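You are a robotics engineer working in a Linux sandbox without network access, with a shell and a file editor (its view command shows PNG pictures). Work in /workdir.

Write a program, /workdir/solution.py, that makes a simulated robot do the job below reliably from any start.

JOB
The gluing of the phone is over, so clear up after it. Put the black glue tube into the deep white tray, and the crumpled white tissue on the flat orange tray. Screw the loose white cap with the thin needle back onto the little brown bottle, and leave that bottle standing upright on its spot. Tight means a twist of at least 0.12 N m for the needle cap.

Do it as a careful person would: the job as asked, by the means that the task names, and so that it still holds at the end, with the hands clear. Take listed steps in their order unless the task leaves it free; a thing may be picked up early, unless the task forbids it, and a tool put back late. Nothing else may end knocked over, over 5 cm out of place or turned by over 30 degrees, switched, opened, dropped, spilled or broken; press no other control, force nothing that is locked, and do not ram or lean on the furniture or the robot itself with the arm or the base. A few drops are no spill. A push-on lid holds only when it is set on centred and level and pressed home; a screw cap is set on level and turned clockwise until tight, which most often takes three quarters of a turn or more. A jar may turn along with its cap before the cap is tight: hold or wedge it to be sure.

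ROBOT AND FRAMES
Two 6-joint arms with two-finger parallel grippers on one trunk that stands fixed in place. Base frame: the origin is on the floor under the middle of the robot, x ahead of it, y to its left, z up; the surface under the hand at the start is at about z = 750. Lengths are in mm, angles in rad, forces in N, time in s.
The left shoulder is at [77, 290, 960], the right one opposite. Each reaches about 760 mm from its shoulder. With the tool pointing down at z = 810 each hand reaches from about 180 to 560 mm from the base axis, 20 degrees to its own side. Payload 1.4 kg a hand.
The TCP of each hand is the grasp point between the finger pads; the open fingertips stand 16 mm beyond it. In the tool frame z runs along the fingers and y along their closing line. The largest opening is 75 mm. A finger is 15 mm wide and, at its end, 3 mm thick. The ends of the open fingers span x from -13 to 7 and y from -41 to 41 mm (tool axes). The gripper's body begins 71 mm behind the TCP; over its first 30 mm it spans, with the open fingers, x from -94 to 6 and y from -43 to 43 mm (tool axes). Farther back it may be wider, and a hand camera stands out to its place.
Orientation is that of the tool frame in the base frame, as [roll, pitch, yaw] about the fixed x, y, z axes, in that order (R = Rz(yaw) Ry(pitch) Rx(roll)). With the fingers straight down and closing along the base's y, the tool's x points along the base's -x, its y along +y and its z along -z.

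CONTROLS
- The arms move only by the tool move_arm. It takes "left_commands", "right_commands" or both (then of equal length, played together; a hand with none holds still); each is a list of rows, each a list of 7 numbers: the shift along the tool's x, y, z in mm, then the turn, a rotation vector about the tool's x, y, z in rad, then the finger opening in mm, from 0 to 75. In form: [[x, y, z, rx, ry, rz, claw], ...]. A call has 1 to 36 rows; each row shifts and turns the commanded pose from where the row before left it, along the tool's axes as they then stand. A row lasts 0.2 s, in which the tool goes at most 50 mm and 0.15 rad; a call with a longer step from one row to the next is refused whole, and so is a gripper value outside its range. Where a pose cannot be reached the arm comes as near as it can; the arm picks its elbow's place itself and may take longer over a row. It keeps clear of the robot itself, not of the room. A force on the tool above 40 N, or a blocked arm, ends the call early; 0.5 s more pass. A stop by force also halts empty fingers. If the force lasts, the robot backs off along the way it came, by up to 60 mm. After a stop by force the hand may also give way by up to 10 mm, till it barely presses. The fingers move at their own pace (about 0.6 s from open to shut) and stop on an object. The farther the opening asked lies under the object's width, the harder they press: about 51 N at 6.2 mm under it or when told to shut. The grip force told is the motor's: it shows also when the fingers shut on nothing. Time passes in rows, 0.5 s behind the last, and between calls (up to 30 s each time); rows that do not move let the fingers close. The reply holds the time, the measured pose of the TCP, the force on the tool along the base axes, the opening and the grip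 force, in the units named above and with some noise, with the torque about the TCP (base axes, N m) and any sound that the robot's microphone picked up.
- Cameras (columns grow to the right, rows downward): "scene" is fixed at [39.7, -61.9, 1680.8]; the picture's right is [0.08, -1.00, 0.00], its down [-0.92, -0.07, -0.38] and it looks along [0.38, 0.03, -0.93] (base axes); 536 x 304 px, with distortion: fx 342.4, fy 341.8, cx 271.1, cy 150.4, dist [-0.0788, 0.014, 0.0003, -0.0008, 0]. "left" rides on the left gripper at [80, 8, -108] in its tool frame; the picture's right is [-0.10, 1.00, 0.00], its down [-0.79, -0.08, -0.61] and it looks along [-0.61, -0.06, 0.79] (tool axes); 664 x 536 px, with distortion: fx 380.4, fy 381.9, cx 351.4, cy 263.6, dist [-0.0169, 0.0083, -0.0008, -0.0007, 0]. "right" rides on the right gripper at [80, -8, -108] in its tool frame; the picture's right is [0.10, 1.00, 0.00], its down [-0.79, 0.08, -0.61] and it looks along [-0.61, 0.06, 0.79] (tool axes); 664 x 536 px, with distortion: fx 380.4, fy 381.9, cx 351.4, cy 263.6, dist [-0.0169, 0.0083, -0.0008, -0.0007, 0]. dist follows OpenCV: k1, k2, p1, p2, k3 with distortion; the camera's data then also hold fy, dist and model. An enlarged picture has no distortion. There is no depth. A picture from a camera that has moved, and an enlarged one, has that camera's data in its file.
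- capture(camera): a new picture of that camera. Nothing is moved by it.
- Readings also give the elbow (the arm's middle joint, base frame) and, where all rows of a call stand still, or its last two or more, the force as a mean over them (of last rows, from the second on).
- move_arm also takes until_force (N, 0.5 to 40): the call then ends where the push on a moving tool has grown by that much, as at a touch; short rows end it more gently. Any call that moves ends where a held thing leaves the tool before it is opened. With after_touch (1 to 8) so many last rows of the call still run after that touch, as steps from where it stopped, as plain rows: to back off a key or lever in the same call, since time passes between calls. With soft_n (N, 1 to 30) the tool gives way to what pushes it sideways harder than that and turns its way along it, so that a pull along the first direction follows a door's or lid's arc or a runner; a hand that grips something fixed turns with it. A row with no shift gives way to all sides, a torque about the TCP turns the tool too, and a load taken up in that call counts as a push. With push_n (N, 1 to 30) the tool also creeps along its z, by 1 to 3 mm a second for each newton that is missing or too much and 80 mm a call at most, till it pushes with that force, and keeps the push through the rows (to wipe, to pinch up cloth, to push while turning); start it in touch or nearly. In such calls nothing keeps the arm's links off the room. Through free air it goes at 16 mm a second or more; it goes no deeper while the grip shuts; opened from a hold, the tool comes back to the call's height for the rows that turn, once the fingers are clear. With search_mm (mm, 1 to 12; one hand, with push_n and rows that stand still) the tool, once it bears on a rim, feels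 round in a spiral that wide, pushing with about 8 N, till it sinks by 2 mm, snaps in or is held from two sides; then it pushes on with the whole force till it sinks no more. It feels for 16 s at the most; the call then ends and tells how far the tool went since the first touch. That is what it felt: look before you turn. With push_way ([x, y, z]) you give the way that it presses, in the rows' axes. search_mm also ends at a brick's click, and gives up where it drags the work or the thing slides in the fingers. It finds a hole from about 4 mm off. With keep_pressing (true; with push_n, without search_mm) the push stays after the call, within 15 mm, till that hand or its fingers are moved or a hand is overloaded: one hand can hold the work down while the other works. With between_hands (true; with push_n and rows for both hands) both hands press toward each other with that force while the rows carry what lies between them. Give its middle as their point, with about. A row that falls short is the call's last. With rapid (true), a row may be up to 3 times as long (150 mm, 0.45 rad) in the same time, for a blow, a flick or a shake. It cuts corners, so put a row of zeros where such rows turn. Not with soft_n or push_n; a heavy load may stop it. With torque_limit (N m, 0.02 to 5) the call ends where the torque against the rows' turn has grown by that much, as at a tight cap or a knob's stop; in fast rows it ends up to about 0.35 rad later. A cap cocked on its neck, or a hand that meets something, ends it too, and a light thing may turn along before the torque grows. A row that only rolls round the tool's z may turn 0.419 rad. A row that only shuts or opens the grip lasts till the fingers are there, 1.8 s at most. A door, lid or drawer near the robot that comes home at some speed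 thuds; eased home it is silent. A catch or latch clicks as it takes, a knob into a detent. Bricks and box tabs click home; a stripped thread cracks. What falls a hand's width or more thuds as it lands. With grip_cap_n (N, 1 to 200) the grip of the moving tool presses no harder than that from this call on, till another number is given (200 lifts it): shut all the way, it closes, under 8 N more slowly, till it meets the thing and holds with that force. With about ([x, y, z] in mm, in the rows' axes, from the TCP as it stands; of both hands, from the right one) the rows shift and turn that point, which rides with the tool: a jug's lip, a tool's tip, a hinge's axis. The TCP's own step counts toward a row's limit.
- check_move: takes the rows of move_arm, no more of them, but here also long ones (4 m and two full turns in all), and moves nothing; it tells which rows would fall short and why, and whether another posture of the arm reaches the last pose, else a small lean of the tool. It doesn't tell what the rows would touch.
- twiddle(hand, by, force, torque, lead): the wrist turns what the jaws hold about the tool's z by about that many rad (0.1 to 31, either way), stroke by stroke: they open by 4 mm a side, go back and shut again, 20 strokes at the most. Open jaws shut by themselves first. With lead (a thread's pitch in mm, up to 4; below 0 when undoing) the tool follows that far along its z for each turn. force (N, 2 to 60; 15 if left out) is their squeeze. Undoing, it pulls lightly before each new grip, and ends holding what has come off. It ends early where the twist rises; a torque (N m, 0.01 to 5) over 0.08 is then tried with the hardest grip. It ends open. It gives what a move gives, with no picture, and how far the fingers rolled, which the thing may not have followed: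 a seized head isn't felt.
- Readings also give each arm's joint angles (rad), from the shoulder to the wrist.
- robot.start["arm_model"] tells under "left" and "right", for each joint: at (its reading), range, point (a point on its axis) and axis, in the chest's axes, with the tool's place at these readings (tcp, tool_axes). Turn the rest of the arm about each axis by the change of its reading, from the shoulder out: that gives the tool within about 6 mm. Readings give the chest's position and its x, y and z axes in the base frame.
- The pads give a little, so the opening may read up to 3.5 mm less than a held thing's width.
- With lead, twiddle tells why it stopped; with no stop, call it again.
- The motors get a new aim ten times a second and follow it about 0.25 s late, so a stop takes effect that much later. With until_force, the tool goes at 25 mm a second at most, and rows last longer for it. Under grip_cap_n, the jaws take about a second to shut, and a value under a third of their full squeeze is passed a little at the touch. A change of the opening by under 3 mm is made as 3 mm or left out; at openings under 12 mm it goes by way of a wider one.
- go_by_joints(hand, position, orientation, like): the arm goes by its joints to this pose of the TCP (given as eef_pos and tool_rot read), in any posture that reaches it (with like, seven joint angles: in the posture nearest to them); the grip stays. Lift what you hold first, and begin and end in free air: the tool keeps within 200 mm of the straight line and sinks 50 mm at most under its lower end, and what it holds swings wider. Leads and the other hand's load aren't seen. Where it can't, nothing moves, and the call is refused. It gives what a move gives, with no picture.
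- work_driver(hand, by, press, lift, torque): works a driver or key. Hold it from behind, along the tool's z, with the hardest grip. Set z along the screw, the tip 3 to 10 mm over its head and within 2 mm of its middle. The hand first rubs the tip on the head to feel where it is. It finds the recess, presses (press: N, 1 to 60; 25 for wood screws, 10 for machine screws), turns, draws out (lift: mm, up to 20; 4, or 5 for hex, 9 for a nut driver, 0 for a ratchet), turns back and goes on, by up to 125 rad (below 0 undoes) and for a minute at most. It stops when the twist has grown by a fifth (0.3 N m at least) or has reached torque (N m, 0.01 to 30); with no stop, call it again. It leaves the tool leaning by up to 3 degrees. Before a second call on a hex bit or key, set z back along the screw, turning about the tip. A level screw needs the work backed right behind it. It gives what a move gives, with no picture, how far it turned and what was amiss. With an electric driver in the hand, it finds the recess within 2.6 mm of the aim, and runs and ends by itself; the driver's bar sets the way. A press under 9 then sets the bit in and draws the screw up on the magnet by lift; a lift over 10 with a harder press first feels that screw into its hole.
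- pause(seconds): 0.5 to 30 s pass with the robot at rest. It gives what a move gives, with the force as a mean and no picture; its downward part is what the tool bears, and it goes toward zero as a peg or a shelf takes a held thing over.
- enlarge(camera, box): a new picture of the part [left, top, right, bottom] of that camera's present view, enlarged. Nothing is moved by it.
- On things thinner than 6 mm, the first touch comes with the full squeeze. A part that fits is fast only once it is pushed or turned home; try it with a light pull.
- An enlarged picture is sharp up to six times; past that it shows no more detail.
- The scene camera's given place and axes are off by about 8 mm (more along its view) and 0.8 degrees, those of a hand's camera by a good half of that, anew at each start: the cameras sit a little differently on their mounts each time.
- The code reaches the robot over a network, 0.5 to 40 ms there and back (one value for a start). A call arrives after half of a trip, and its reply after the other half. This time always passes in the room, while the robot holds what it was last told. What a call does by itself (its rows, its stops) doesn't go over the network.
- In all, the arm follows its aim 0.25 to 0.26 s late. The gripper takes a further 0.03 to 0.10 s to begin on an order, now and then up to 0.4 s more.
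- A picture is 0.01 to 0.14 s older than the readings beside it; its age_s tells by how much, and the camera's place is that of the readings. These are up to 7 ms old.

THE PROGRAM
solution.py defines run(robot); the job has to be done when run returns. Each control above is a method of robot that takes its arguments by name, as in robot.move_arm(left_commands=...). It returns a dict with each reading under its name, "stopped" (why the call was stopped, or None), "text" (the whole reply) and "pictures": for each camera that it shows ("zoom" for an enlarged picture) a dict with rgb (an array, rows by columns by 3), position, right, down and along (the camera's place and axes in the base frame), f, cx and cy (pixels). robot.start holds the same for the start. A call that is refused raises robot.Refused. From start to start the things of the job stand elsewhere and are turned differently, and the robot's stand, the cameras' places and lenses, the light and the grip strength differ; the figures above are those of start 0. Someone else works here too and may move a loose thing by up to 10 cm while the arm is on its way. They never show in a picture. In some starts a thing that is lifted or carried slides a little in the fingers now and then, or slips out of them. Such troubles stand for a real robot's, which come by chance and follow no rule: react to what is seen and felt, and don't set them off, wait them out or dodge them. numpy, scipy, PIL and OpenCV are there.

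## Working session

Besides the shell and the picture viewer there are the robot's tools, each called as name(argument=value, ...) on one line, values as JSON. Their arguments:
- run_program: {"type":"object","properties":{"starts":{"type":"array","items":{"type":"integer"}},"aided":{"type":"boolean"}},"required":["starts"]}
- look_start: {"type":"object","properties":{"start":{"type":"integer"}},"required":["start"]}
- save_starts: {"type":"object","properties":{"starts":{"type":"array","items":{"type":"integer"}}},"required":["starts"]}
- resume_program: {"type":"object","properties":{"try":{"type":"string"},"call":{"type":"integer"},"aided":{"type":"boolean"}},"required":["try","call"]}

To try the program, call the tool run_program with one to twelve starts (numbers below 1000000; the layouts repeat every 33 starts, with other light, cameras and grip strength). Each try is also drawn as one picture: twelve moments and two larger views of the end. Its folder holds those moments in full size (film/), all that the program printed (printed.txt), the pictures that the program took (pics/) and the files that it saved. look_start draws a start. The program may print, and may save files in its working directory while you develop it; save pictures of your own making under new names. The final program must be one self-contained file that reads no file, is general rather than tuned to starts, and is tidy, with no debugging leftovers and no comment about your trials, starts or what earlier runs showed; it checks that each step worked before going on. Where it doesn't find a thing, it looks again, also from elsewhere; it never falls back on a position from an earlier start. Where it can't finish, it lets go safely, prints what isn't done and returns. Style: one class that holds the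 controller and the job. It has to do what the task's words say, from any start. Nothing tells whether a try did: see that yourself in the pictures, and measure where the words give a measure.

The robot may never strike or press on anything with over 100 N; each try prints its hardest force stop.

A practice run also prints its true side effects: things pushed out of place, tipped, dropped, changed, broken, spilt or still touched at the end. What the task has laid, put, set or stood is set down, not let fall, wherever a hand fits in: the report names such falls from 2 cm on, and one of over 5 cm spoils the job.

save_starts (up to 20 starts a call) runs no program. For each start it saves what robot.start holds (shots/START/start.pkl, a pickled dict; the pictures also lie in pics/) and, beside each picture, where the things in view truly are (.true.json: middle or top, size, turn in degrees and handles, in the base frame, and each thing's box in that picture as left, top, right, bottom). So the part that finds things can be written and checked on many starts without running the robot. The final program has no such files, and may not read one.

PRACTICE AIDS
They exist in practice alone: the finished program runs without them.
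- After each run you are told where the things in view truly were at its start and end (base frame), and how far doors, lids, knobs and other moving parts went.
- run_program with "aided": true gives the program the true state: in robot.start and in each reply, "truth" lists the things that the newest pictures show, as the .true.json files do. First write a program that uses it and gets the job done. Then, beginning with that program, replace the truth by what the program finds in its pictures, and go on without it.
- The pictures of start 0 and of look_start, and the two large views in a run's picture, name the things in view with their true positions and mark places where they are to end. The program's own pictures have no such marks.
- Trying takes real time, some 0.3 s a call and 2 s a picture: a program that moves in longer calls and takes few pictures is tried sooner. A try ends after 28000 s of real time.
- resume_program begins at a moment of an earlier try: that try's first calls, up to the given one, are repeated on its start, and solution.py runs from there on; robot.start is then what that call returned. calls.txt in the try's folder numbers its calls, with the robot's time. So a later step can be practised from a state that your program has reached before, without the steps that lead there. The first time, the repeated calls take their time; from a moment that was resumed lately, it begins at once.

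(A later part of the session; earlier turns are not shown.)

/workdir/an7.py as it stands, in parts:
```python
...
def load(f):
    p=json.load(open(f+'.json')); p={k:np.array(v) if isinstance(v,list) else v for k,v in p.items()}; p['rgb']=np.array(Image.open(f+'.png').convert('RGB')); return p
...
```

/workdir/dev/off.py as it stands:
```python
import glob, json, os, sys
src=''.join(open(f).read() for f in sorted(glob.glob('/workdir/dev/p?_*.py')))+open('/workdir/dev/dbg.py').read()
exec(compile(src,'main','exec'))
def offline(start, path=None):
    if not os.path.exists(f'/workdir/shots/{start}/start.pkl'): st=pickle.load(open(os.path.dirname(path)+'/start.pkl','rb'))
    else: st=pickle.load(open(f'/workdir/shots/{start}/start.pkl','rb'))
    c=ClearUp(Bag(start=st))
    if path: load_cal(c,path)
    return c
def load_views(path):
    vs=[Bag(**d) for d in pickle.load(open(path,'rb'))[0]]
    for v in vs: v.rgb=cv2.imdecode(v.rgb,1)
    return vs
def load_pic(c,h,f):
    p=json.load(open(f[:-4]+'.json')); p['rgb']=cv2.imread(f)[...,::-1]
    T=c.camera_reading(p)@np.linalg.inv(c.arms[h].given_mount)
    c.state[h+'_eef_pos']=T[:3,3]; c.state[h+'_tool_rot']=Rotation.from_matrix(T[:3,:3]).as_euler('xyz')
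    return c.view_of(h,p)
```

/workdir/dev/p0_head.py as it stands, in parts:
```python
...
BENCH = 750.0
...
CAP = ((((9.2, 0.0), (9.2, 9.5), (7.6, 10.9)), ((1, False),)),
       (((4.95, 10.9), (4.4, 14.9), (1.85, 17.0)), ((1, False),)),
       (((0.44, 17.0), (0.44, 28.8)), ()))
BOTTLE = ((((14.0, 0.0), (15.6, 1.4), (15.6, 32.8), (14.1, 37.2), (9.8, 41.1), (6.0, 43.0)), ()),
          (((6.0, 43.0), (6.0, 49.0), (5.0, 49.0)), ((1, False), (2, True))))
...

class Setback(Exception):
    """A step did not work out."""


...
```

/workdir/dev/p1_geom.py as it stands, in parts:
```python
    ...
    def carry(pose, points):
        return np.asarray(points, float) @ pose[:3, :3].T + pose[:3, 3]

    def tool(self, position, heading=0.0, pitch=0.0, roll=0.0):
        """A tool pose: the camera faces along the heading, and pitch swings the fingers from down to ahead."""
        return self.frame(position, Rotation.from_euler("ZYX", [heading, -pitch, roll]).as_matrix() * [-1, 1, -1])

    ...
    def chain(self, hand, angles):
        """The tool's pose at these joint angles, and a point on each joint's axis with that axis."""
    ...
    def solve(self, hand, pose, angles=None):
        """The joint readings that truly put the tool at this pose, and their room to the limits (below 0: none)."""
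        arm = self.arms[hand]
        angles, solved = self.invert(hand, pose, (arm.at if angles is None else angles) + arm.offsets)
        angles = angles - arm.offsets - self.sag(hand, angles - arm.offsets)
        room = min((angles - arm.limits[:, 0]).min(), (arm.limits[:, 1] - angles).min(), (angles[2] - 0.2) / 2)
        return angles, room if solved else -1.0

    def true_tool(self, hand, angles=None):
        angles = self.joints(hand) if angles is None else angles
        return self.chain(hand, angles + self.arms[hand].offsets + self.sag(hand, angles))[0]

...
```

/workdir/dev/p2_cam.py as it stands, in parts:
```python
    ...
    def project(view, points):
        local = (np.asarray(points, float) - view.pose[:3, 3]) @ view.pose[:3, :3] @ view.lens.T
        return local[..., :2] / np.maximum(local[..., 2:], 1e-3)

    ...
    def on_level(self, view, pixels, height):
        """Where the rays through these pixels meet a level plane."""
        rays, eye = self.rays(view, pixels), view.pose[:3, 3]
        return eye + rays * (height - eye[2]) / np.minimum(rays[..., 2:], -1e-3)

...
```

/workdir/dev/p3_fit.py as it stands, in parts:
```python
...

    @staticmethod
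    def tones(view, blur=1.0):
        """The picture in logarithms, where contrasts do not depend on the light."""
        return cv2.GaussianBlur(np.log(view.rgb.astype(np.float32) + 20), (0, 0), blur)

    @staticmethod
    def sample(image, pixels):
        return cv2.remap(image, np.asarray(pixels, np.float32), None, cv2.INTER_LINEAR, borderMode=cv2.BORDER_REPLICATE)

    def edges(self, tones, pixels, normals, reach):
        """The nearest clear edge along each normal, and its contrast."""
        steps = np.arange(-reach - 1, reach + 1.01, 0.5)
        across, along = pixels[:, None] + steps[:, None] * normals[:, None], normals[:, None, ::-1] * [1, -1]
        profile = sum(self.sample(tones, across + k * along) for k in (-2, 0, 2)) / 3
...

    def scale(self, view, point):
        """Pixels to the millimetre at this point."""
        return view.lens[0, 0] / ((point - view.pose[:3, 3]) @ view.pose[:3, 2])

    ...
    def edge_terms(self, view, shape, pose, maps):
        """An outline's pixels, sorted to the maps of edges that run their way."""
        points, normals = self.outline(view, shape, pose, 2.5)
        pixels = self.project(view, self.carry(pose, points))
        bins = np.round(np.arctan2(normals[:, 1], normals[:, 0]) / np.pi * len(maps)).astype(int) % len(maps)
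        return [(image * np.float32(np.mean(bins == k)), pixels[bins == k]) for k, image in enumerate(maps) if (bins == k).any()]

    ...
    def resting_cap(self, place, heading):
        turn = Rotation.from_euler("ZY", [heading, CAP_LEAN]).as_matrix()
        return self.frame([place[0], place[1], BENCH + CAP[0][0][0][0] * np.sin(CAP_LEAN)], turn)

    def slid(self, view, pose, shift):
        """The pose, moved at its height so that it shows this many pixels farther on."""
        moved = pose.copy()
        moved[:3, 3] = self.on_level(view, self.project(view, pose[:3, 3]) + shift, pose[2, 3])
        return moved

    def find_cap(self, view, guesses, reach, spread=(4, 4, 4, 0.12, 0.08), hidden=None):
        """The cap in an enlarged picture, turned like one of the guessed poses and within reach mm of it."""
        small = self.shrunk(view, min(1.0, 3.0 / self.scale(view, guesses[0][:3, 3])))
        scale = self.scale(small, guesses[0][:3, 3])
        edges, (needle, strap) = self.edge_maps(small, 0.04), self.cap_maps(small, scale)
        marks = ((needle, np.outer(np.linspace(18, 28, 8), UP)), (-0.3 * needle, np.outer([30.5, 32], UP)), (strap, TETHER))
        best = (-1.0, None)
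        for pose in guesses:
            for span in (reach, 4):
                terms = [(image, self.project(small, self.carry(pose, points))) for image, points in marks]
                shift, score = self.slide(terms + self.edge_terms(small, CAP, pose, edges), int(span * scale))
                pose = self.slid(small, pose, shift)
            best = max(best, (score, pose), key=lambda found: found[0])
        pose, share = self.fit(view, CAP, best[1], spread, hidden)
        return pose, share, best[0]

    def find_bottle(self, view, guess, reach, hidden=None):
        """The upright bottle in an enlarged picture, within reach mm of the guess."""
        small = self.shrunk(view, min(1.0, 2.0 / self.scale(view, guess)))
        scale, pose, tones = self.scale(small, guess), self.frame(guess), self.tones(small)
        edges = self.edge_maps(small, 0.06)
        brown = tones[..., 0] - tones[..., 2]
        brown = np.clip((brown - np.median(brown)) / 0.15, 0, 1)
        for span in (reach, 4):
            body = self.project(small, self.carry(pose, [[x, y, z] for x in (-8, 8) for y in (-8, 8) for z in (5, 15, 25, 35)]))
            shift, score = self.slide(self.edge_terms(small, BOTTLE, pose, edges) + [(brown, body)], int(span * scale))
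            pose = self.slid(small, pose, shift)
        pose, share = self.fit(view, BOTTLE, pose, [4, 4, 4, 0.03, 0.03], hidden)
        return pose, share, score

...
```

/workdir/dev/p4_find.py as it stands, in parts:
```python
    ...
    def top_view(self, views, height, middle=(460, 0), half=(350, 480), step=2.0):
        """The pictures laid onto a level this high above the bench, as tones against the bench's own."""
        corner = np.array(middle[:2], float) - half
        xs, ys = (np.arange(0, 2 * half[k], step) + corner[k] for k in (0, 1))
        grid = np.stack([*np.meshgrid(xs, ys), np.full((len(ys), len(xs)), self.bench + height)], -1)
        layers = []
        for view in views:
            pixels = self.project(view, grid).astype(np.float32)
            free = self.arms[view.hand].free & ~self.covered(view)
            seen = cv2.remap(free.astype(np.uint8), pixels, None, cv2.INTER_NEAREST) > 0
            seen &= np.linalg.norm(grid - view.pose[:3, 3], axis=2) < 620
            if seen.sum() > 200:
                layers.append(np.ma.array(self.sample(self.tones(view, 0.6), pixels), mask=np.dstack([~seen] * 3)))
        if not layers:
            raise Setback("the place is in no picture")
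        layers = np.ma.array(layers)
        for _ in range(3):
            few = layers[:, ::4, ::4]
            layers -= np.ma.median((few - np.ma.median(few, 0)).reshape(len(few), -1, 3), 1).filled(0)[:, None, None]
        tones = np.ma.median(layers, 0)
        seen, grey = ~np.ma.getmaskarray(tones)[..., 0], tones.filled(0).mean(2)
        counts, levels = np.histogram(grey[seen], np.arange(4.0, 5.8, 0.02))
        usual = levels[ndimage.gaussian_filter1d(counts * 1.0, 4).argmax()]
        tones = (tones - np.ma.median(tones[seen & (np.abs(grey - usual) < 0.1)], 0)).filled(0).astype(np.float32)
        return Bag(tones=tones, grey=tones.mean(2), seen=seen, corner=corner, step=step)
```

View /workdir/s.png

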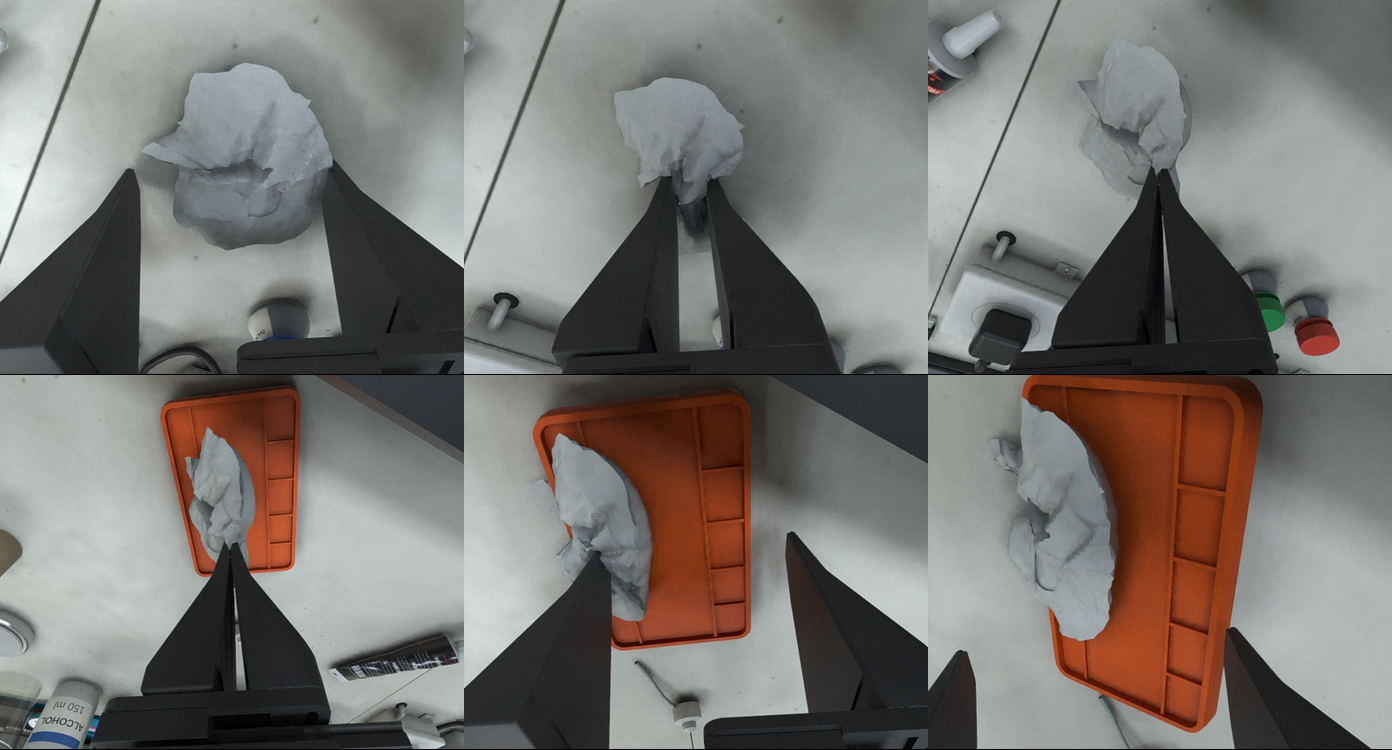

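```bash
cd /workdir; cat dev/e13.py; cat > an13.py <<'EOF'
import pickle,numpy as np
from scipy.optimize import least_squares
np.set_printoptions(precision=4,suppress=True)
o=pickle.load(open('ba.pkl','rb'))
for s,(p,n,e) in o.items():
    p=p[(e<1)&(np.hypot(p[:,0]-450,p[:,1])<550)&(abs(p[:,2]-750)<40)]
    A=np.c_[np.ones(len(p)),p[:,0],p[:,1]]; sp=np.array([2,.015,.015])
    x=np.zeros(3)
    for w in np.geomspace(12,2,15):
        r=p[:,2]-750-1.5-A@x
        k=np.exp(-.5*(r/np.where(r>0,w,2*w))**2)/3**2
        x=np.linalg.solve(A.T@(A*k[:,None])+np.diag(sp**-2.),A.T@(k*(p[:,2]-751.5)))
    print(s,len(p),x,(k*9).sum().round(),[round(750+x@[1,a,b],1) for a,b in ((250,-300),(400,-160),(250,30),(400,40),(380,200),(250,340),(640,260))])
EOF
python an13.py; for s in 0 1 2 3 14 22; do echo $s; grep -i bottle runs/018_start$s/printed.txt | head -4 | cut -c1-200; done
```

```text
def run(robot):
    c=ClearUp(robot)
    pickle.dump(dict(robot.start),open('start.pkl','wb'))
    views=cal(c,'survey.pkl')
    out=[]
    def tb(name):
        t=truth(c,name); return None if t is None else np.array(t['centre'],float)
    for h,lst in (('right',((0,0,95),(60,30,90),(-60,10,80),(0,55,120))),('left',((0,35,100),(-25,55,120),(0,85,170)))):
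        c.state.update(robot.capture(camera='scene')); b=tb('needle bottle')
        if b is None: b=[np.array(t['centre'],float) for t in robot.start['truth'] if t['name']=='needle bottle'][0]
        sh=c.arms[h].points[0]; az=np.arctan2(b[1]-sh[1],b[0]-sh[0])
        for dh,pitch,up in lst:
            hd=az+np.radians(dh); pos=np.r_[b[:2],750+up]-np.array([np.cos(hd),np.sin(hd),0])*pitch*1.3
            T=c.tool(pos,hd,np.radians(pitch))
            try:
                c.swing(h,c.shifted(T,[0,0,40])); c.line(h,T,rest=1)
            except Setback as e: print(e); continue
            r=robot.capture(camera=h); c.state.update(r); v=c.view_of(h,r['pictures'][h]); v.kind='full'; out.append(v)
            nb=tb('needle bottle')
            if nb is None: continue
            v=c.zoom(h,nb,90); v.kind='zoom'; v.bottle=nb; out.append(v)
        c.line(h,c.shifted(c.true_tool(h),[0,0,60])); c.park(h)
    save_views(c,out,'near.pkl')
0 131 [-2.2691 -0.0092 -0.0001] 34.0 [np.float64(745.4), np.float64(744.1), np.float64(745.4), np.float64(744.1), np.float64(744.2), np.float64(745.4), np.float64(741.8)]
1 120 [-1.9707 -0.0102  0.0021] 35.0 [np.float64(744.9), np.float64(743.6), np.float64(745.6), np.float64(744.1), np.float64(744.6), np.float64(746.2), np.float64(742.1)]
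2 144 [-1.6537 -0.0044  0.0003] 56.0 [np.float64(747.1), np.float64(746.5), np.float64(747.3), np.float64(746.6), np.float64(746.7), np.float64(747.4), np.float64(745.6)]
3 151 [-0.6263 -0.0061  0.0094] 27.0 [np.float64(745.0), np.float64(745.4), np.float64(748.1), np.float64(747.3), np.float64(748.9), np.float64(751.0), np.float64(747.9)]
14 218 [-1.4238 -0.0142  0.0036] 61.0 [np.float64(743.9), np.float64(742.3), np.float64(745.1), np.float64(743.0), np.float64(743.9), np.float64(746.2), np.float64(740.4)]
22 141 [-0.3786 -0.0072 -0.0191] 22.0 [np.float64(753.6), np.float64(749.8), np.float64(747.2), np.float64(746.0), np.float64(743.1), np.float64(741.3), np.float64(740.0)]
0
1
2
3
14
22
```

```bash
cd /workdir; cat > an14.py <<'EOF'
exec(open('dev/off.py').read())
o=pickle.load(open('ba.pkl','rb'))
for s in (0,1,2,3,14,22):
    p,n,e=o[s]
    p=p[(e<1)&(np.hypot(p[:,0]-450,p[:,1])<550)&(abs(p[:,2]-750)<40)]
    A=np.c_[np.ones(len(p)),p[:,0],p[:,1]]; sp=np.array([2,.015,.015]); x=np.zeros(3)
    for w in np.geomspace(12,2,15):
        r=p[:,2]-750-1.5-A@x
        k=np.exp(-.5*(r/np.where(r>0,w,2*w))**2)/3**2
        x=np.linalg.solve(A.T@(A*k[:,None])+np.diag(sp**-2.),A.T@(k*(p[:,2]-751.5)))
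    c=offline(s,f'cal/{s}.pkl'); print(s,'plane normal',np.degrees(-x[1:]))
    for v in load_views(f'runs/018_start{s}/near.pkl'):
        if v.kind!='zoom': continue
        v.tool=c.true_tool(v.hand,v.angles); v.pose=v.tool@c.arms[v.hand].mount
        b,sh,sc=c.find_bottle(v,np.r_[v.bottle[:2],745],25)
        if sh>.8: print('   ',v.hand,b[:3,3],'true',v.bottle[:2],'plane z %.1f'%(750+x@[1,*b[:2,3]]),np.degrees(b[:2,2]),round(sh,2))
EOF
python an14.py
```

```text
0 plane normal [0.53 0.  ]
    right [ 339.59 -251.11  744.13] true [ 347. -251.] plane z 744.6 [0.39 0.02] 0.98
    right [ 339.59 -251.47  744.28] true [ 347. -251.] plane z 744.6 [ 0.65 -0.64] 0.97
    right [ 339.65 -251.16  744.42] true [ 347. -251.] plane z 744.6 [0.58 0.43] 0.97
    right [ 341.21 -251.73  744.5 ] true [ 347. -251.] plane z 744.6 [ 0.01 -0.07] 0.98
    left [ 336.36 -251.61  742.34] true [ 347. -251.] plane z 744.7 [0.82 0.3 ] 0.92
    left [ 340.81 -249.51  743.36] true [ 347. -251.] plane z 744.6 [0.8  0.46] 1.0
1 plane normal [ 0.58 -0.12]
    right [ 341.89 -159.84  743.24] true [ 343. -160.] plane z 744.2 [ 0.43 -0.16] 0.97
    right [ 342.98 -160.29  743.22] true [ 343. -160.] plane z 744.2 [ 0.62 -0.7 ] 0.95
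    right [ 343.1  -160.09  743.64] true [ 343. -160.] plane z 744.2 [0.24 0.09] 0.96
    right [ 343.41 -160.48  742.84] true [ 343. -160.] plane z 744.2 [ 0.16 -0.42] 0.99
    left [ 342.55 -159.91  743.03] true [ 343. -160.] plane z 744.2 [0.33 0.34] 0.99
    left [ 343.55 -159.65  743.1 ] true [ 343. -160.] plane z 744.2 [0.64 0.8 ] 0.95
2 plane normal [ 0.25 -0.02]
    right [ 390.04 -208.05  745.14] true [ 398. -204.] plane z 746.6 [0.4  0.03] 0.98
    right [ 390.06 -206.87  745.24] true [ 398. -204.] plane z 746.6 [ 0.59 -0.62] 0.97
    right [ 389.95 -206.25  745.48] true [ 398. -204.] plane z 746.6 [0.47 0.25] 0.97
    right [ 390.29 -206.51  745.48] true [ 398. -204.] plane z 746.6 [ 0.06 -0.1 ] 0.97
    left [ 390.75 -204.86  743.57] true [ 398. -204.] plane z 746.5 [0.46 0.2 ] 0.95
    left [ 391.35 -204.47  743.82] true [ 398. -204.] plane z 746.5 [0.68 0.52] 0.99
3 plane normal [ 0.35 -0.54]
    right [ 333.82 -141.38  744.6 ] true [ 337. -150.] plane z 746.0 [ 0.54 -0.23] 0.96
    right [ 334.12 -141.63  744.7 ] true [ 337. -150.] plane z 746.0 [ 0.78 -0.6 ] 0.98
    right [ 334.36 -141.19  744.83] true [ 337. -150.] plane z 746.0 [0.38 0.01] 0.95
    right [ 335.52 -141.63  744.43] true [ 337. -150.] plane z 746.0 [ 0.09 -0.45] 0.97
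    left [ 334.97 -139.94  743.91] true [ 337. -150.] plane z 746.0 [0.47 0.18] 1.0
    left [ 335.09 -139.99  744.72] true [ 337. -150.] plane z 746.0 [0.7  0.47] 0.97
14 plane normal [ 0.82 -0.21]
    right [414.38   6.39 740.5 ] true [409.   1.] plane z 742.7 [ 0.87 -0.36] 0.95
    right [414.77   6.71 740.98] true [409.   1.] plane z 742.7 [ 0.53 -0.1 ] 1.0
    right [415.49   5.85 740.63] true [409.   1.] plane z 742.7 [ 0.43 -0.32] 0.95
    left [415.24   5.77 740.86] true [409.   1.] plane z 742.7 [0.58 0.53] 0.98
    left [415.49   4.85 740.48] true [409.   1.] plane z 742.7 [0.91 0.67] 0.92
22 plane normal [0.41 1.1 ]
    right [440.84 -71.26 743.63] true [452. -67.] plane z 747.8 [ 1.12 -0.23] 0.95
    right [439.81 -72.73 742.27] true [452. -67.] plane z 747.8 [ 1.44 -0.48] 0.98
    right [439.91 -71.41 742.34] true [452. -67.] plane z 747.8 [0.99 0.17] 0.98
    right [440.97 -73.81 741.57] true [452. -67.] plane z 747.9 [ 0.74 -0.21] 0.98
    left [442.41 -72.42 741.43] true [452. -67.] plane z 747.8 [0.93 0.27] 0.99
    left [442.14 -73.85 741.25] true [452. -67.] plane z 747.9 [1.11 0.64] 0.97
```

```bash
cd /workdir; cat > an15.py <<'EOF'
import json,glob,numpy as np,pickle
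L={}
for s in range(33):
    d={}
    for f in glob.glob(f'shots/{s}/pics/*.true.json'):
        t=json.load(open(f)); t=t['things'] if isinstance(t,dict) else t
        for x in t:
            if 'centre' in x or x['name'] not in d: d.setdefault(x['name'],x); d[x['name']]=x if 'centre' in x else d[x['name']]
    L[s]=d
    f=lambda n:('(%4d,%4d,%4s)'%(*(d[n].get('centre') or d[n]['top'])[:2],int(d[n].get('yaw',0))) if n in d else '-'*16)
    print('%2d'%s,*[f(n) for n in ('black glue tube','crumpled tissue','white tray','silicone parts tray','needle bottle','needle cap','flux bottle')])
pickle.dump(L,open('layouts.pkl','wb'))
for s in (0,3):
    print(s,[(n,*map(int,x['centre'][:2]),int(x['foot_top_z'][1]-750)) for n,x in L[s].items() if 'foot_top_z' in x and x['foot_top_z'][1]>780 and x['centre'][0]<800 and abs(x['centre'][1])<500])
EOF
python an15.py
```

```text
 0 ( 321, 116,-154) ( 262, 240,   0) ( 521,  33,  90) ( 238,-104,  30) ( 347,-251,  59) ( 345, -63,  93) ----------------
 1 ( 321, 116,-154) ( 262, 240,   0) ( 521,  33,  90) ( 214, -76, 171) ( 343,-160,  62) ( 345, -63,  93) ----------------
 2 ( 321,  66,-154) ( 262, 190,   0) ( 521, -17,  90) ( 246,-201,-117) ( 398,-204, -90) ( 345,-113,  93) ----------------
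 3 ( 592, 137, 161) ( 638, 267,   0) ( 654, -38,-139) ( 442, 196,  65) ( 337,-150, -89) ( 482,  -6,  48) ( 593,-188,-135)
 4 ( 321,  66,-154) ( 262, 190,   0) ( 521, -17,  90) ( 247,-123, -74) ( 341,-183,-114) ( 345,-113,  93) ( 552,-164, -90)
 5 ( 592, 137, 161) ( 638, 267,   0) ( 675, -62,  45) ( 397, 155,  53) ( 405,-115, 105) ( 482,  -6,  48) ( 593,-188,-135)
 6 ( 321, 116,-154) ( 262, 240,   0) ( 521,  33,  90) ( 221,-124, 159) ( 359,-195, -25) ( 345, -63,  93) ( 552,-114, -90)
 7 ( 321, 116,-154) ( 262, 240,   0) ( 521,  33,  90) ( 216, -92, 170) ( 403,-183,-121) ( 345, -63,  93) ----------------
 8 ( 371,  66,-154) ( 312, 190,   0) ( 554,   0,  85) ( 268,-106, 115) ( 413,-270, -70) ( 395,-113,  93) ----------------
 9 ( 321, 166,-154) ( 262, 290,   0) ( 521,  83,  90) ( 239, -16,  15) ( 392,-113, 102) ( 345, -13,  93) ( 552, -64, -90)
10 ( 321, 116,-154) ( 262, 240,   0) ( 515,  52, -90) ( 217, -22, -79) ( 378,-182,  32) ( 345, -63,  93) ( 552,-114, -90)
11 ( 321, 116,-154) ( 262, 240,   0) ( 497,  38, -93) ( 247, -14, -89) ( 318,-214, -35) ( 345, -63,  93) ----------------
12 ( 321, 116,-154) ( 262, 240,   0) ( 521,  33,  90) ( 220, -74,-138) ( 270,-188,  50) ( 345, -63,  93) ----------------
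13 ( 592, 137, 161) ( 638, 267,   0) ( 653, -34,  42) ( 371, 114, -70) ( 372,-120, -56) ( 482,  -6,  48) ( 593,-188,-135)
14 ( 321, 116,-154) ( 262, 240,   0) ( 521,  33,  90) ( 253,-156,   7) ( 409,   1, -96) ( 345, -63,  93) ----------------
15 ( 321, 116,-154) ( 262, 240,   0) ( 521,  33,  90) ( 186,-142,  38) ( 294,-232,-129) ( 345, -63,  93) ----------------
16 ( 321, 116,-154) ( 262, 240,   0) ( 521,  33,  90) ( 250, -50, -55) ( 285,-171,-108) ( 345, -63,  93) ( 552,-114, -90)
17 ( 321, 116,-154) ( 262, 240,   0) ( 521,  33,  90) ( 225,-111, 125) ( 364,-144,  59) ( 345, -63,  93) ----------------
18 ( 321, 116,-154) ( 262, 240,   0) ( 521,  33,  90) ( 218,-124, 134) ( 407,-189,-124) ( 345, -63,  93) ( 552,-114, -90)
19 ( 371, 116,-154) ( 312, 240,   0) ( 556,  54,  97) ( 265, -85, 116) ( 440,-193,  42) ( 395, -63,  93) ----------------
20 ( 592, 137, 161) ( 638, 267,   0) ( 675, -62,  45) ( 374, 115, 167) ( 391, -56,  89) ( 482,  -6,  48) ----------------
21 ( 321, 166,-154) ( 262, 290,   0) ( 521,  83,  90) ( 232,  28, 147) ( 409,-128,  -6) ( 345, -13,  93) ----------------
22 ( 592, 137, 161) ( 638, 267,   0) ( 675, -62,  45) ( 320,  68,  76) ( 452, -67,  -6) ( 482,  -6,  48) ( 593,-188,-135)
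23 ( 592, 138, 161) ( 638, 268,   0) ( 675, -62,  45) ( 339,  95, -44) ( 424, -33,-175) ( 482,  -5,  48) ( 593,-188,-135)
24 ( 321, 116,-154) ( 262, 240,   0) ( 474,  44,  90) ( 227,-117, -52) ( 378,-221,  34) ( 345, -63,  93) ----------------
25 ( 321, 116,-154) ( 262, 240,   0) ( 488,  44,  93) ( 232, -94,   8) ( 397,-187, -25) ( 345, -63,  93) ( 552,-114, -90)
26 ( 321, 116,-154) ( 262, 240,   0) ( 521,  33,  90) ( 215, -91, -75) ( 336,-137, -32) ( 345, -63,  93) ( 552,-114, -90)
27 ( 321, 116,-154) ( 262, 240,   0) ( 521,  33,  90) ( 185, -75,  18) ( 284,-195,  49) ( 345, -63,  93) ----------------
28 ( 321, 166,-154) ( 262, 290,   0) ( 521,  83,  90) ( 233, -65,-177) ( 377,-233, -51) ( 345, -13,  93) ----------------
29 ( 321, 116,-154) ( 262, 240,   0) ( 521,  33,  90) ( 232,-111, 119) ( 344,-130, -25) ( 345, -63,  93) ----------------
30 ( 321, 116,-154) ( 262, 240,   0) ( 521,  33,  90) ( 209, -70, 164) ( 331,-231, -61) ( 345, -63,  93) ( 552,-114, -90)
31 ( 321,  66,-154) ( 262, 190,   0) ( 521, -17,  90) ( 241, -92,-134) ( 351,-295,  88) ( 345,-113,  93) ----------------
32 ( 321, 116,-154) ( 262, 240,   0) ( 521,  33,  90) ( 269,-127, -81) ( 387,-182,-148) ( 345, -63,  93) ( 552,-114, -90)
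0 [('black glue tube', 321, 116, 33), ('needle bottle', 347, -251, 49), ('lid', 552, -114, 86), ('power supply plug', 455, 225, 54), ('needle cap', 345, -63, 47), ('alcohol bottle', 538, -173, 113), ('solder paste jar', 340, 320, 34), ('big plastic cup', 550, -239, 70)]
3 [('black glue tube', 592, 137, 33), ('needle bottle', 337, -150, 49), ('lid', 593, -188, 86), ('needle cap', 482, -6, 47), ('alcohol bottle', 541, -220, 113), ('big plastic cup', 503, -275, 70), ('small plastic cup', 458, -317, 40), ('flux bottle', 593, -188, 83)]
```

```bash
cd /workdir; cat > an16.py <<'EOF'
exec(open('dev/off.py').read())
def show(t):
    g=np.clip(150+t.tones*130,0,255).astype(np.uint8)[...,::-1]*t.seen[...,None]
    b=np.clip(128+(t.tones[...,2]-t.tones[...,0])*900,0,255).astype(np.uint8)
    return [np.ascontiguousarray(x.transpose(1,0,2)[::-1,::-1]) for x in (g,np.dstack([b]*3))]
rows=[]
for s in (14,22):
    c=offline(s,f'cal/{s}.pkl'); c.bench=744; vs=load_views(f'cal/{s}.pkl')
    rows.append(show(c.top_view(vs,12,(420,0),(400,480),1.25))[0])
im=np.hstack(rows)
c=offline(0,'cal/0.pkl'); c.bench=746; vs=load_views('runs/021_start0/near.pkl')
r2=[]
for i,m,l in ((0,(256,238),12),(1,(256,238),12),(3,(315,114),12),(6,(515,30),32)):
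    r2.append(np.vstack(show(c.top_view([vs[i]],l,m,(96,96) if l<20 else (144,144),.5 if l<20 else .75))))
cv2.imwrite('s.png',np.vstack([im,np.hstack(r2)]))
EOF
python an16.py && echo ok
```

```text
ok
```

View /workdir/s.png

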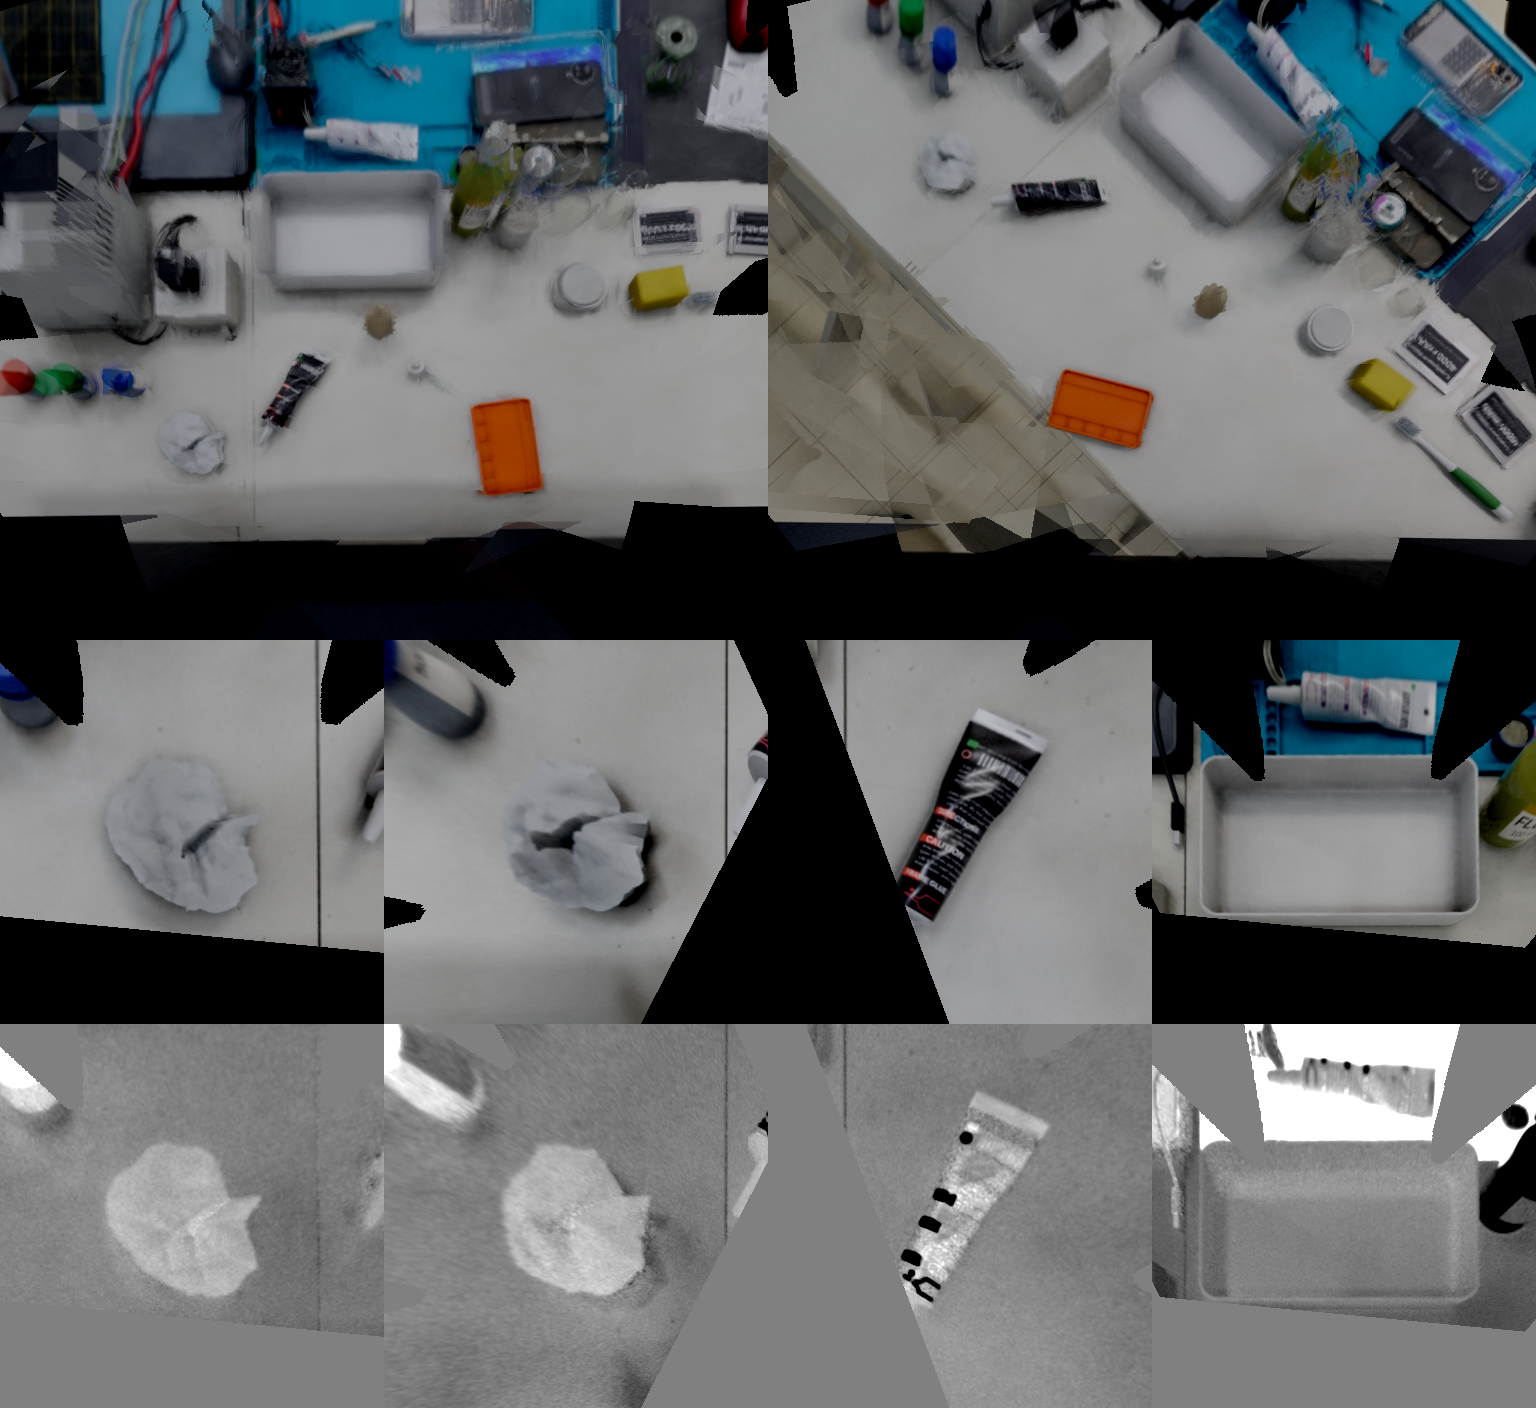

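```bash
cd /workdir; python - <<'EOF'
s=open('dev/p4_find.py').read()
s=s[:s.index("        return Bag(tones=tones")]+'''        return Bag(tones=tones, seen=seen, corner=corner, step=step)

    @staticmethod
    def features(top):
        """What each place of a top view looks like, from -1 (not at all) to 1, and 0 where it is not seen."""
        def blur(image, width):
            return cv2.GaussianBlur(image, (0, 0), width / top.step)

        def ramp(image, low, high):
            return blur((2 * np.clip((image - low) / (high - low), 0, 1) - 1) * inner, 1.5)

        inner = cv2.erode(top.seen.astype(np.float32), np.ones((int(12 / top.step) | 1,) * 2))
        grey, (red, green, blue) = top.tones.mean(2), top.tones.transpose(2, 0, 1)
        bluish = blur(blue - red, 1.5)
        rough = blur(np.abs(blur(grey, 1.0) - blur(grey, 3.0)), 2.0)
        tinted = np.maximum(np.abs(bluish), np.abs(blur(red - green, 1.5)))
        found = dict(dark=ramp(-cv2.morphologyEx(grey, cv2.MORPH_OPEN, np.ones((int(4 / top.step) | 1,) * 2)), 0.35, 0.8),
                     white=ramp(0.06 - np.abs(bluish - 0.085), 0.0, 0.04), orange=ramp(red - green, 0.25, 0.5),
                     brown=ramp(0.3 - np.abs(bluish + 0.38) - 2 * np.abs(red - green + 0.35 * bluish), 0.0, 0.15),
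                     plain=ramp(-tinted - 0.2 * np.maximum(-grey - 0.6, 0), -0.22, -0.12), rough=ramp(rough, 0.004, 0.016),
                     bare=ramp(-np.maximum(rough / 0.012, tinted / 0.08), -1.3, -0.7))
        return found

    def spot(self, name, views, near=None, reach=120, count=1):
        """The places where these pictures are most like this thing, the best first; anywhere, or round a point."""
        kind, step = KINDS[name], 2.0 if near is None else 1.5
        middle, reach = (AREA[0], AREA[1]) if near is None else (near[:2], np.array([reach, reach]))
        top = self.top_view(views, kind.level, middle, reach + kind.size[0] / 2 + 20, step)
        features, found = self.features(top), []

        def scores(angle, pixel, span):
            turn = np.array([[np.cos(angle), np.sin(angle)], [-np.sin(angle), np.cos(angle)]])
            return self.slide([(weight * features[feature], pixel + points @ turn / step) for feature, weight, points in kind.marks], span)

        centre, span = np.round((middle - top.corner) / step), (reach / step).astype(int)
        angles = np.arange(0, kind.symmetry, 0.17)
        total = np.array([scores(angle, centre, span) for angle in angles])
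        for _ in range(count):
            k, y, x = np.unravel_index(total.argmax(), total.shape)
            total[:, max(y - 12, 0):y + 13, max(x - 12, 0):x + 13] = -9
            pixel, turns = centre + [x, y] - span, angles[k] + np.arange(-4, 5) * 0.03
            fine = np.array([scores(angle, pixel, np.array([4, 4])) for angle in turns])
            weights = np.maximum(fine - fine.max() + 0.015, 0)
            k, y, x = ndimage.center_of_mass(weights)
            place = top.corner + (pixel + [x - 4, y - 4]) * step
            found.append(Bag(place=np.r_[place, self.bench], angle=turns[0] + 0.03 * k, score=float(fine.max())))
        return found
'''
open('dev/p4_find.py','w').write(s)

s=open('dev/p3_fit.py').read()
a=s.index("    @staticmethod\n    def slide"); b=s.index("    def scale")
s=s[:a]+'''    @staticmethod
    def slide(terms, reach):
        """Slides sets of pixels over their feature maps together. Returns the sum of their means for each shift."""
        sides = 2 * np.broadcast_to(reach, 2) + 1
        total = np.zeros(sides[::-1], np.float32)
        for image, pixels in terms:
            for corner in np.round(pixels).astype(int) - reach:
                (x0, y0), (x1, y1) = np.maximum(-corner, 0), np.clip(image.shape[::-1] - corner, 0, sides)
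                if x0 < x1 and y0 < y1:
                    total[y0:y1, x0:x1] += image[corner[1] + y0:corner[1] + y1, corner[0] + x0:corner[0] + x1] / len(pixels)
        return total

'''+s[b:]
a=s.index("    def slid("); b=s.index("    def find_cap")
s=s[:a]+'''    def slid(self, view, pose, terms, reach):
        """The pose, moved at its height to where its pixels suit their maps best, and how well they do."""
        total, moved = self.slide(terms, reach), pose.copy()
        shift = np.array(np.unravel_index(total.argmax(), total.shape))[::-1] - reach
        moved[:3, 3] = self.on_level(view, self.project(view, pose[:3, 3]) + shift, pose[2, 3])
        return moved, float(total.max())

'''+s[b:]
s=s.replace('''                shift, score = self.slide(terms + self.edge_terms(small, CAP, pose, edges), int(span * scale))
                pose = self.slid(small, pose, shift)
''','''                pose, score = self.slid(small, pose, terms + self.edge_terms(small, CAP, pose, edges), int(span * scale))
''').replace('''            shift, score = self.slide(self.edge_terms(small, BOTTLE, pose, edges) + [(brown, body)], int(span * scale))
            pose = self.slid(small, pose, shift)
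''','''            pose, score = self.slid(small, pose, self.edge_terms(small, BOTTLE, pose, edges) + [(brown, body)], int(span * scale))
''').replace("place[1], BENCH + CAP","place[1], self.bench + CAP")
open('dev/p3_fit.py','w').write(s)

s=open('dev/p0_head.py').read()
s=s.replace('''

class Setback''','''

def loop(length, width, count, square=0.0):
    """Points round an ellipse, or round a rectangle when square is near 1."""
    turns = (np.arange(count) + 0.5) * 2 * np.pi / count
    points = np.c_[np.cos(turns), np.sin(turns)]
    return points / (square * np.abs(points).max(1, keepdims=True) + 1 - square) * [length / 2, width / 2]


def sides(start, end, count):
    """Points on a line and on its mirror image."""
    line = np.linspace(start, end, count)
    return np.r_[line, line * [1, -1]]


TUBE, TISSUE, WHITE_TRAY, ORANGE_TRAY, NEEDLE_CAP, BROWN_BOTTLE = NAMES = (
    "glue tube", "tissue", "white tray", "orange tray", "needle cap", "bottle")
# The things from above: size, the level at which they are sharpest, the turn after which they look the same,
# and marks as (feature, weight, points).
KINDS = {
    TUBE: Bag(size=(142, 39, 28), level=12, symmetry=2 * np.pi, least=0.5, marks=(
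        ("dark", 0.45, np.r_[sides((-58, 14), (33, 9), 14), sides((-58, 5), (33, 3), 6)]),
        ("dark", -0.35, np.r_[sides((-66, 26), (42, 21), 14), sides((-70, 3), (-70, 16), 3), sides((46, 8), (46, 16), 3)]),
        ("bare", -0.1, sides((44, 3), (68, 3), 5)), ("bare", 0.1, sides((-84, 2), (-96, 8), 5)))),
    TISSUE: Bag(size=(80, 64, 22), level=12, symmetry=np.pi, least=0.4, marks=(
        ("white", 0.4, np.r_[loop(68, 52, 24), loop(44, 32, 12)]), ("white", -0.35, loop(92, 76, 28)),
        ("rough", 0.1, np.r_[loop(30, 24, 10), loop(12, 12, 4)]), ("bare", 0.15, loop(116, 100, 24)))),
    WHITE_TRAY: Bag(size=(215, 125, 32), level=32, symmetry=np.pi, least=0.4, marks=(
        ("rough", 0.4, loop(211, 121, 60, 0.9)), ("white", 0.25, np.r_[loop(198, 108, 40, 0.9), loop(130, 50, 12)]),
        ("white", -0.15, loop(232, 142, 40, 0.9)), ("plain", 0.2, loop(198, 108, 40, 0.9)))),
    ORANGE_TRAY: Bag(size=(118, 76, 11), level=9, symmetry=np.pi, least=0.5, marks=(
        ("orange", 0.5, loop(112, 70, 40, 0.9)), ("orange", -0.5, loop(125, 83, 40, 0.9)))),
    BROWN_BOTTLE: Bag(size=(32, 32, 49), level=20, symmetry=0.1, least=0.4, marks=(
        ("brown", 0.55, np.r_[loop(22, 22, 12), loop(8, 8, 4)]), ("brown", -0.2, loop(56, 56, 16)),
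        ("bare", 0.25, loop(84, 84, 20)))),
    NEEDLE_CAP: Bag(size=(20, 20, 31), level=8, symmetry=0.1, least=0.3, marks=(
        ("rough", 0.4, np.r_[loop(14, 14, 10), loop(5, 5, 4)]), ("plain", 0.15, loop(12, 12, 8)),
        ("bare", 0.45, np.r_[loop(46, 46, 16), loop(66, 66, 16)])))}
AREA = np.array([[440, 0], [300, 380]])     # the middle and half the size of the part of the bench in reach


class Setback''')
open('dev/p0_head.py','w').write(s)
EOF
cat >> dev/off.py <<'EOF'
TN=dict(zip(NAMES,('black glue tube','crumpled tissue','white tray','silicone parts tray','needle cap','needle bottle')))
LAY=pickle.load(open('/workdir/layouts.pkl','rb'))
def where(s,n):
    x=LAY[s%33][TN[n]]; return np.array((x.get('centre') or x['top'])[:2]),x.get('yaw',0)
EOF
cat > an17.py <<'EOF'
exec(open('dev/off.py').read())
for s in map(int,sys.argv[1:]):
    c=offline(s,f'cal/{s}.pkl'); c.bench=744; vs=load_views(f'cal/{s}.pkl'); print(s)
    for n in NAMES:
        t=time.time(); f=c.spot(n,vs,count=3); p,y=where(s,n)
        print('  %-12s'%n,f[0].place[:2]-p,'%.0f (%.0f)'%(np.degrees(f[0].angle),y),'%.2f'%f[0].score,[(*map(int,x.place[:2]),round(x.score,2)) for x in f[1:]],'%.1fs'%(time.time()-t))
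EOF
python an17.py 0 1 2 3 14 22
```

```text
0
  glue tube    [-12.     1.37] 148 (-154) 0.94 [(460, 260, 0.6), (331, 374, 0.6)] 1.1s
  tissue       [-9.76  1.1 ] 33 (0) 0.89 [(331, 88, 0.43), (518, -364, 0.4)] 0.7s
  white tray   [-10.38   0.77] 89 (90) 0.84 [(606, -373, 0.52), (509, 52, 0.64)] 1.1s
  orange tray  [-9. -1.] 31 (30) 0.82 [(201, -99, 0.41), (257, -108, 0.41)] 0.9s
  needle cap   [-2.85 13.64] 2 (93) 0.92 [(296, 241, 0.8), (194, 168, 0.79)] 0.6s
  bottle       [-5.96 -0.11] 0 (59) 0.70 [(145, 318, 0.2), (148, -324, 0.18)] 0.6s
1
  glue tube    [-3.2  0.8] 147 (-154) 0.95 [(341, 365, 0.6), (335, 106, 0.71)] 0.9s
  tissue       [1.01 0.34] 32 (0) 0.89 [(519, -365, 0.51), (359, 103, 0.38)] 0.7s
  white tray   [-2.01  1.04] 90 (90) 0.82 [(616, -370, 0.56), (518, 16, 0.64)] 1.1s
  orange tray  [-1.    0.39] 168 (171) 0.85 [(188, -90, 0.4), (236, -60, 0.41)] 0.8s
  needle cap   [-138.11  231.  ] 1 (93) 0.92 [(350, -47, 0.9), (327, -82, 0.86)] 0.6s
  bottle       [0.58 0.3 ] 3 (62) 0.71 [(161, 322, 0.22), (156, -320, 0.19)] 0.5s
2
  glue tube    [-9.73 -0.36] 146 (-154) 0.95 [(333, 311, 0.67), (258, -213, 0.62)] 1.1s
  tissue       [-7.32  0.  ] 33 (0) 0.86 [(353, 52, 0.37), (687, -212, 0.35)] 0.7s
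  white tray   [-7.25 -1.87] 90 (90) 0.71 [(591, 362, 0.7), (555, 361, 0.62)] 1.1s
  orange tray  [-9. -2.] 64 (-117) 0.74 [(230, -174, 0.39), (244, -232, 0.38)] 0.9s
  needle cap   [-2.09 11.64] 2 (93) 0.92 [(324, -131, 0.81), (469, 292, 0.81)] 0.6s
  bottle       [-8.   -1.88] 1 (-90) 0.84 [(156, 318, 0.24), (144, -326, 0.19)] 0.6s
3
  glue tube    [-17.11  17.14] 99 (161) 0.91 [(152, 132, 0.62), (576, 133, 0.7)] 0.9s
  tissue       [-18.66  14.99] 2 (0) 0.76 [(395, -338, 0.65), (659, -305, 0.37)] 0.7s
  white tray   [-7.48 17.39] 43 (-139) 0.63 [(534, -347, 0.45), (643, -81, 0.43)] 1.1s
  orange tray  [-13.     9.38] 66 (65) 0.76 [(421, 235, 0.4), (402, 192, 0.4)] 0.9s
  needle cap   [ 6.32 14.6 ] 0 (48) 0.99 [(651, 75, 0.88), (591, 17, 0.81)] 0.6s
  bottle       [-3.11  9.11] -1 (-89) 0.81 [(140, 284, 0.35), (164, -313, 0.23)] 0.6s
14
  glue tube    [-1.49  3.  ] 146 (-154) 0.92 [(339, 368, 0.62), (621, 57, 0.58)] 1.0s
  tissue       [1.54 1.04] 31 (0) 0.89 [(531, -355, 0.63), (342, 89, 0.44)] 0.7s
  white tray   [1.4  3.51] 90 (90) 0.79 [(632, -346, 0.59), (603, -370, 0.55)] 1.2s
  orange tray  [8. 1.] 8 (7) 0.92 [(237, -139, 0.4), (279, -152, 0.41)] 0.8s
  needle cap   [ 9.56 19.  ] 6 (93) 0.91 [(209, 168, 0.9), (486, -234, 0.81)] 0.6s
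  bottle       [4.64 3.07] 1 (-96) 0.51 [(183, -326, 0.24), (183, -342, 0.21)] 0.6s
22
  glue tube    [-21.    -6.37] 95 (161) 0.90 [(151, 211, 0.6), (571, 110, 0.71)] 0.9s
  tissue       [-20.   -10.69] -3 (0) 0.86 [(636, -332, 0.39), (562, 93, 0.38)] 0.7s
  white tray   [-21.68  -6.88] 45 (45) 0.72 [(630, -91, 0.54), (695, -21, 0.46)] 1.2s
  orange tray  [-11.   -3.6] 75 (76) 0.86 [(295, 91, 0.41), (323, 37, 0.4)] 0.8s
  needle cap   [-1.06  0.95] 0 (48) 0.96 [(716, 1, 0.8), (571, -128, 0.78)] 0.6s
  bottle       [-13.52  -6.33] -1 (-6) 0.75 [(147, 275, 0.36), (136, -316, 0.22)] 0.6s
```

```bash
cd /workdir; python - <<'EOF'
exec(open('dev/off.py').read())
c=offline(0,'cal/0.pkl'); a=c.arms['left']
print(a.limits, a.at); 
pose,pts,axes=c.chain('left',a.at); inv=np.linalg.inv(pose)
print(pts, axes, c.carry(inv,pts))
t=time.time()
for k in range(50): c.solve('left',c.tool([400,100+k,800],0,.2))
print((time.time()-t)/50); t=time.time()
for k in range(50): c.solve('left',c.tool([700,100+k,800],0,.2))
print((time.time()-t)/50)
EOF
```

```text
[[-2.58  3.02]
 [-1.54  2.06]
 [ 0.03  3.05]
 [-1.54  1.54]
 [ 0.03  3.11]
 [-2.06  2.06]] [0.53 0.26 1.55 1.32 1.58 0.54]
[[  60.2  300.1  919. ]
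 [  77.4  289.9  959.9]
 [ 136.5  254.9 1214.8]
 [ 353.5  126.3 1213.1]
 [ 387.9  106.  1139.4]
 [ 354.2  126.2 1103.8]] [[ 0.    0.   -1.  ]
 [ 0.51  0.86  0.  ]
 [ 0.51  0.86  0.  ]
 [ 0.51  0.86  0.  ]
 [ 0.86 -0.51  0.01]
 [-0.01 -0.    1.  ]] [[ 251.42  173.65   51.81]
 [ 233.88  163.54   11.03]
 [ 172.69  129.08 -243.45]
 [ -44.2     0.32 -240.24]
 [ -77.97  -20.17 -166.31]
 [ -43.99   -0.03 -130.94]]
0.0008915519714355469
0.004581265449523926
```

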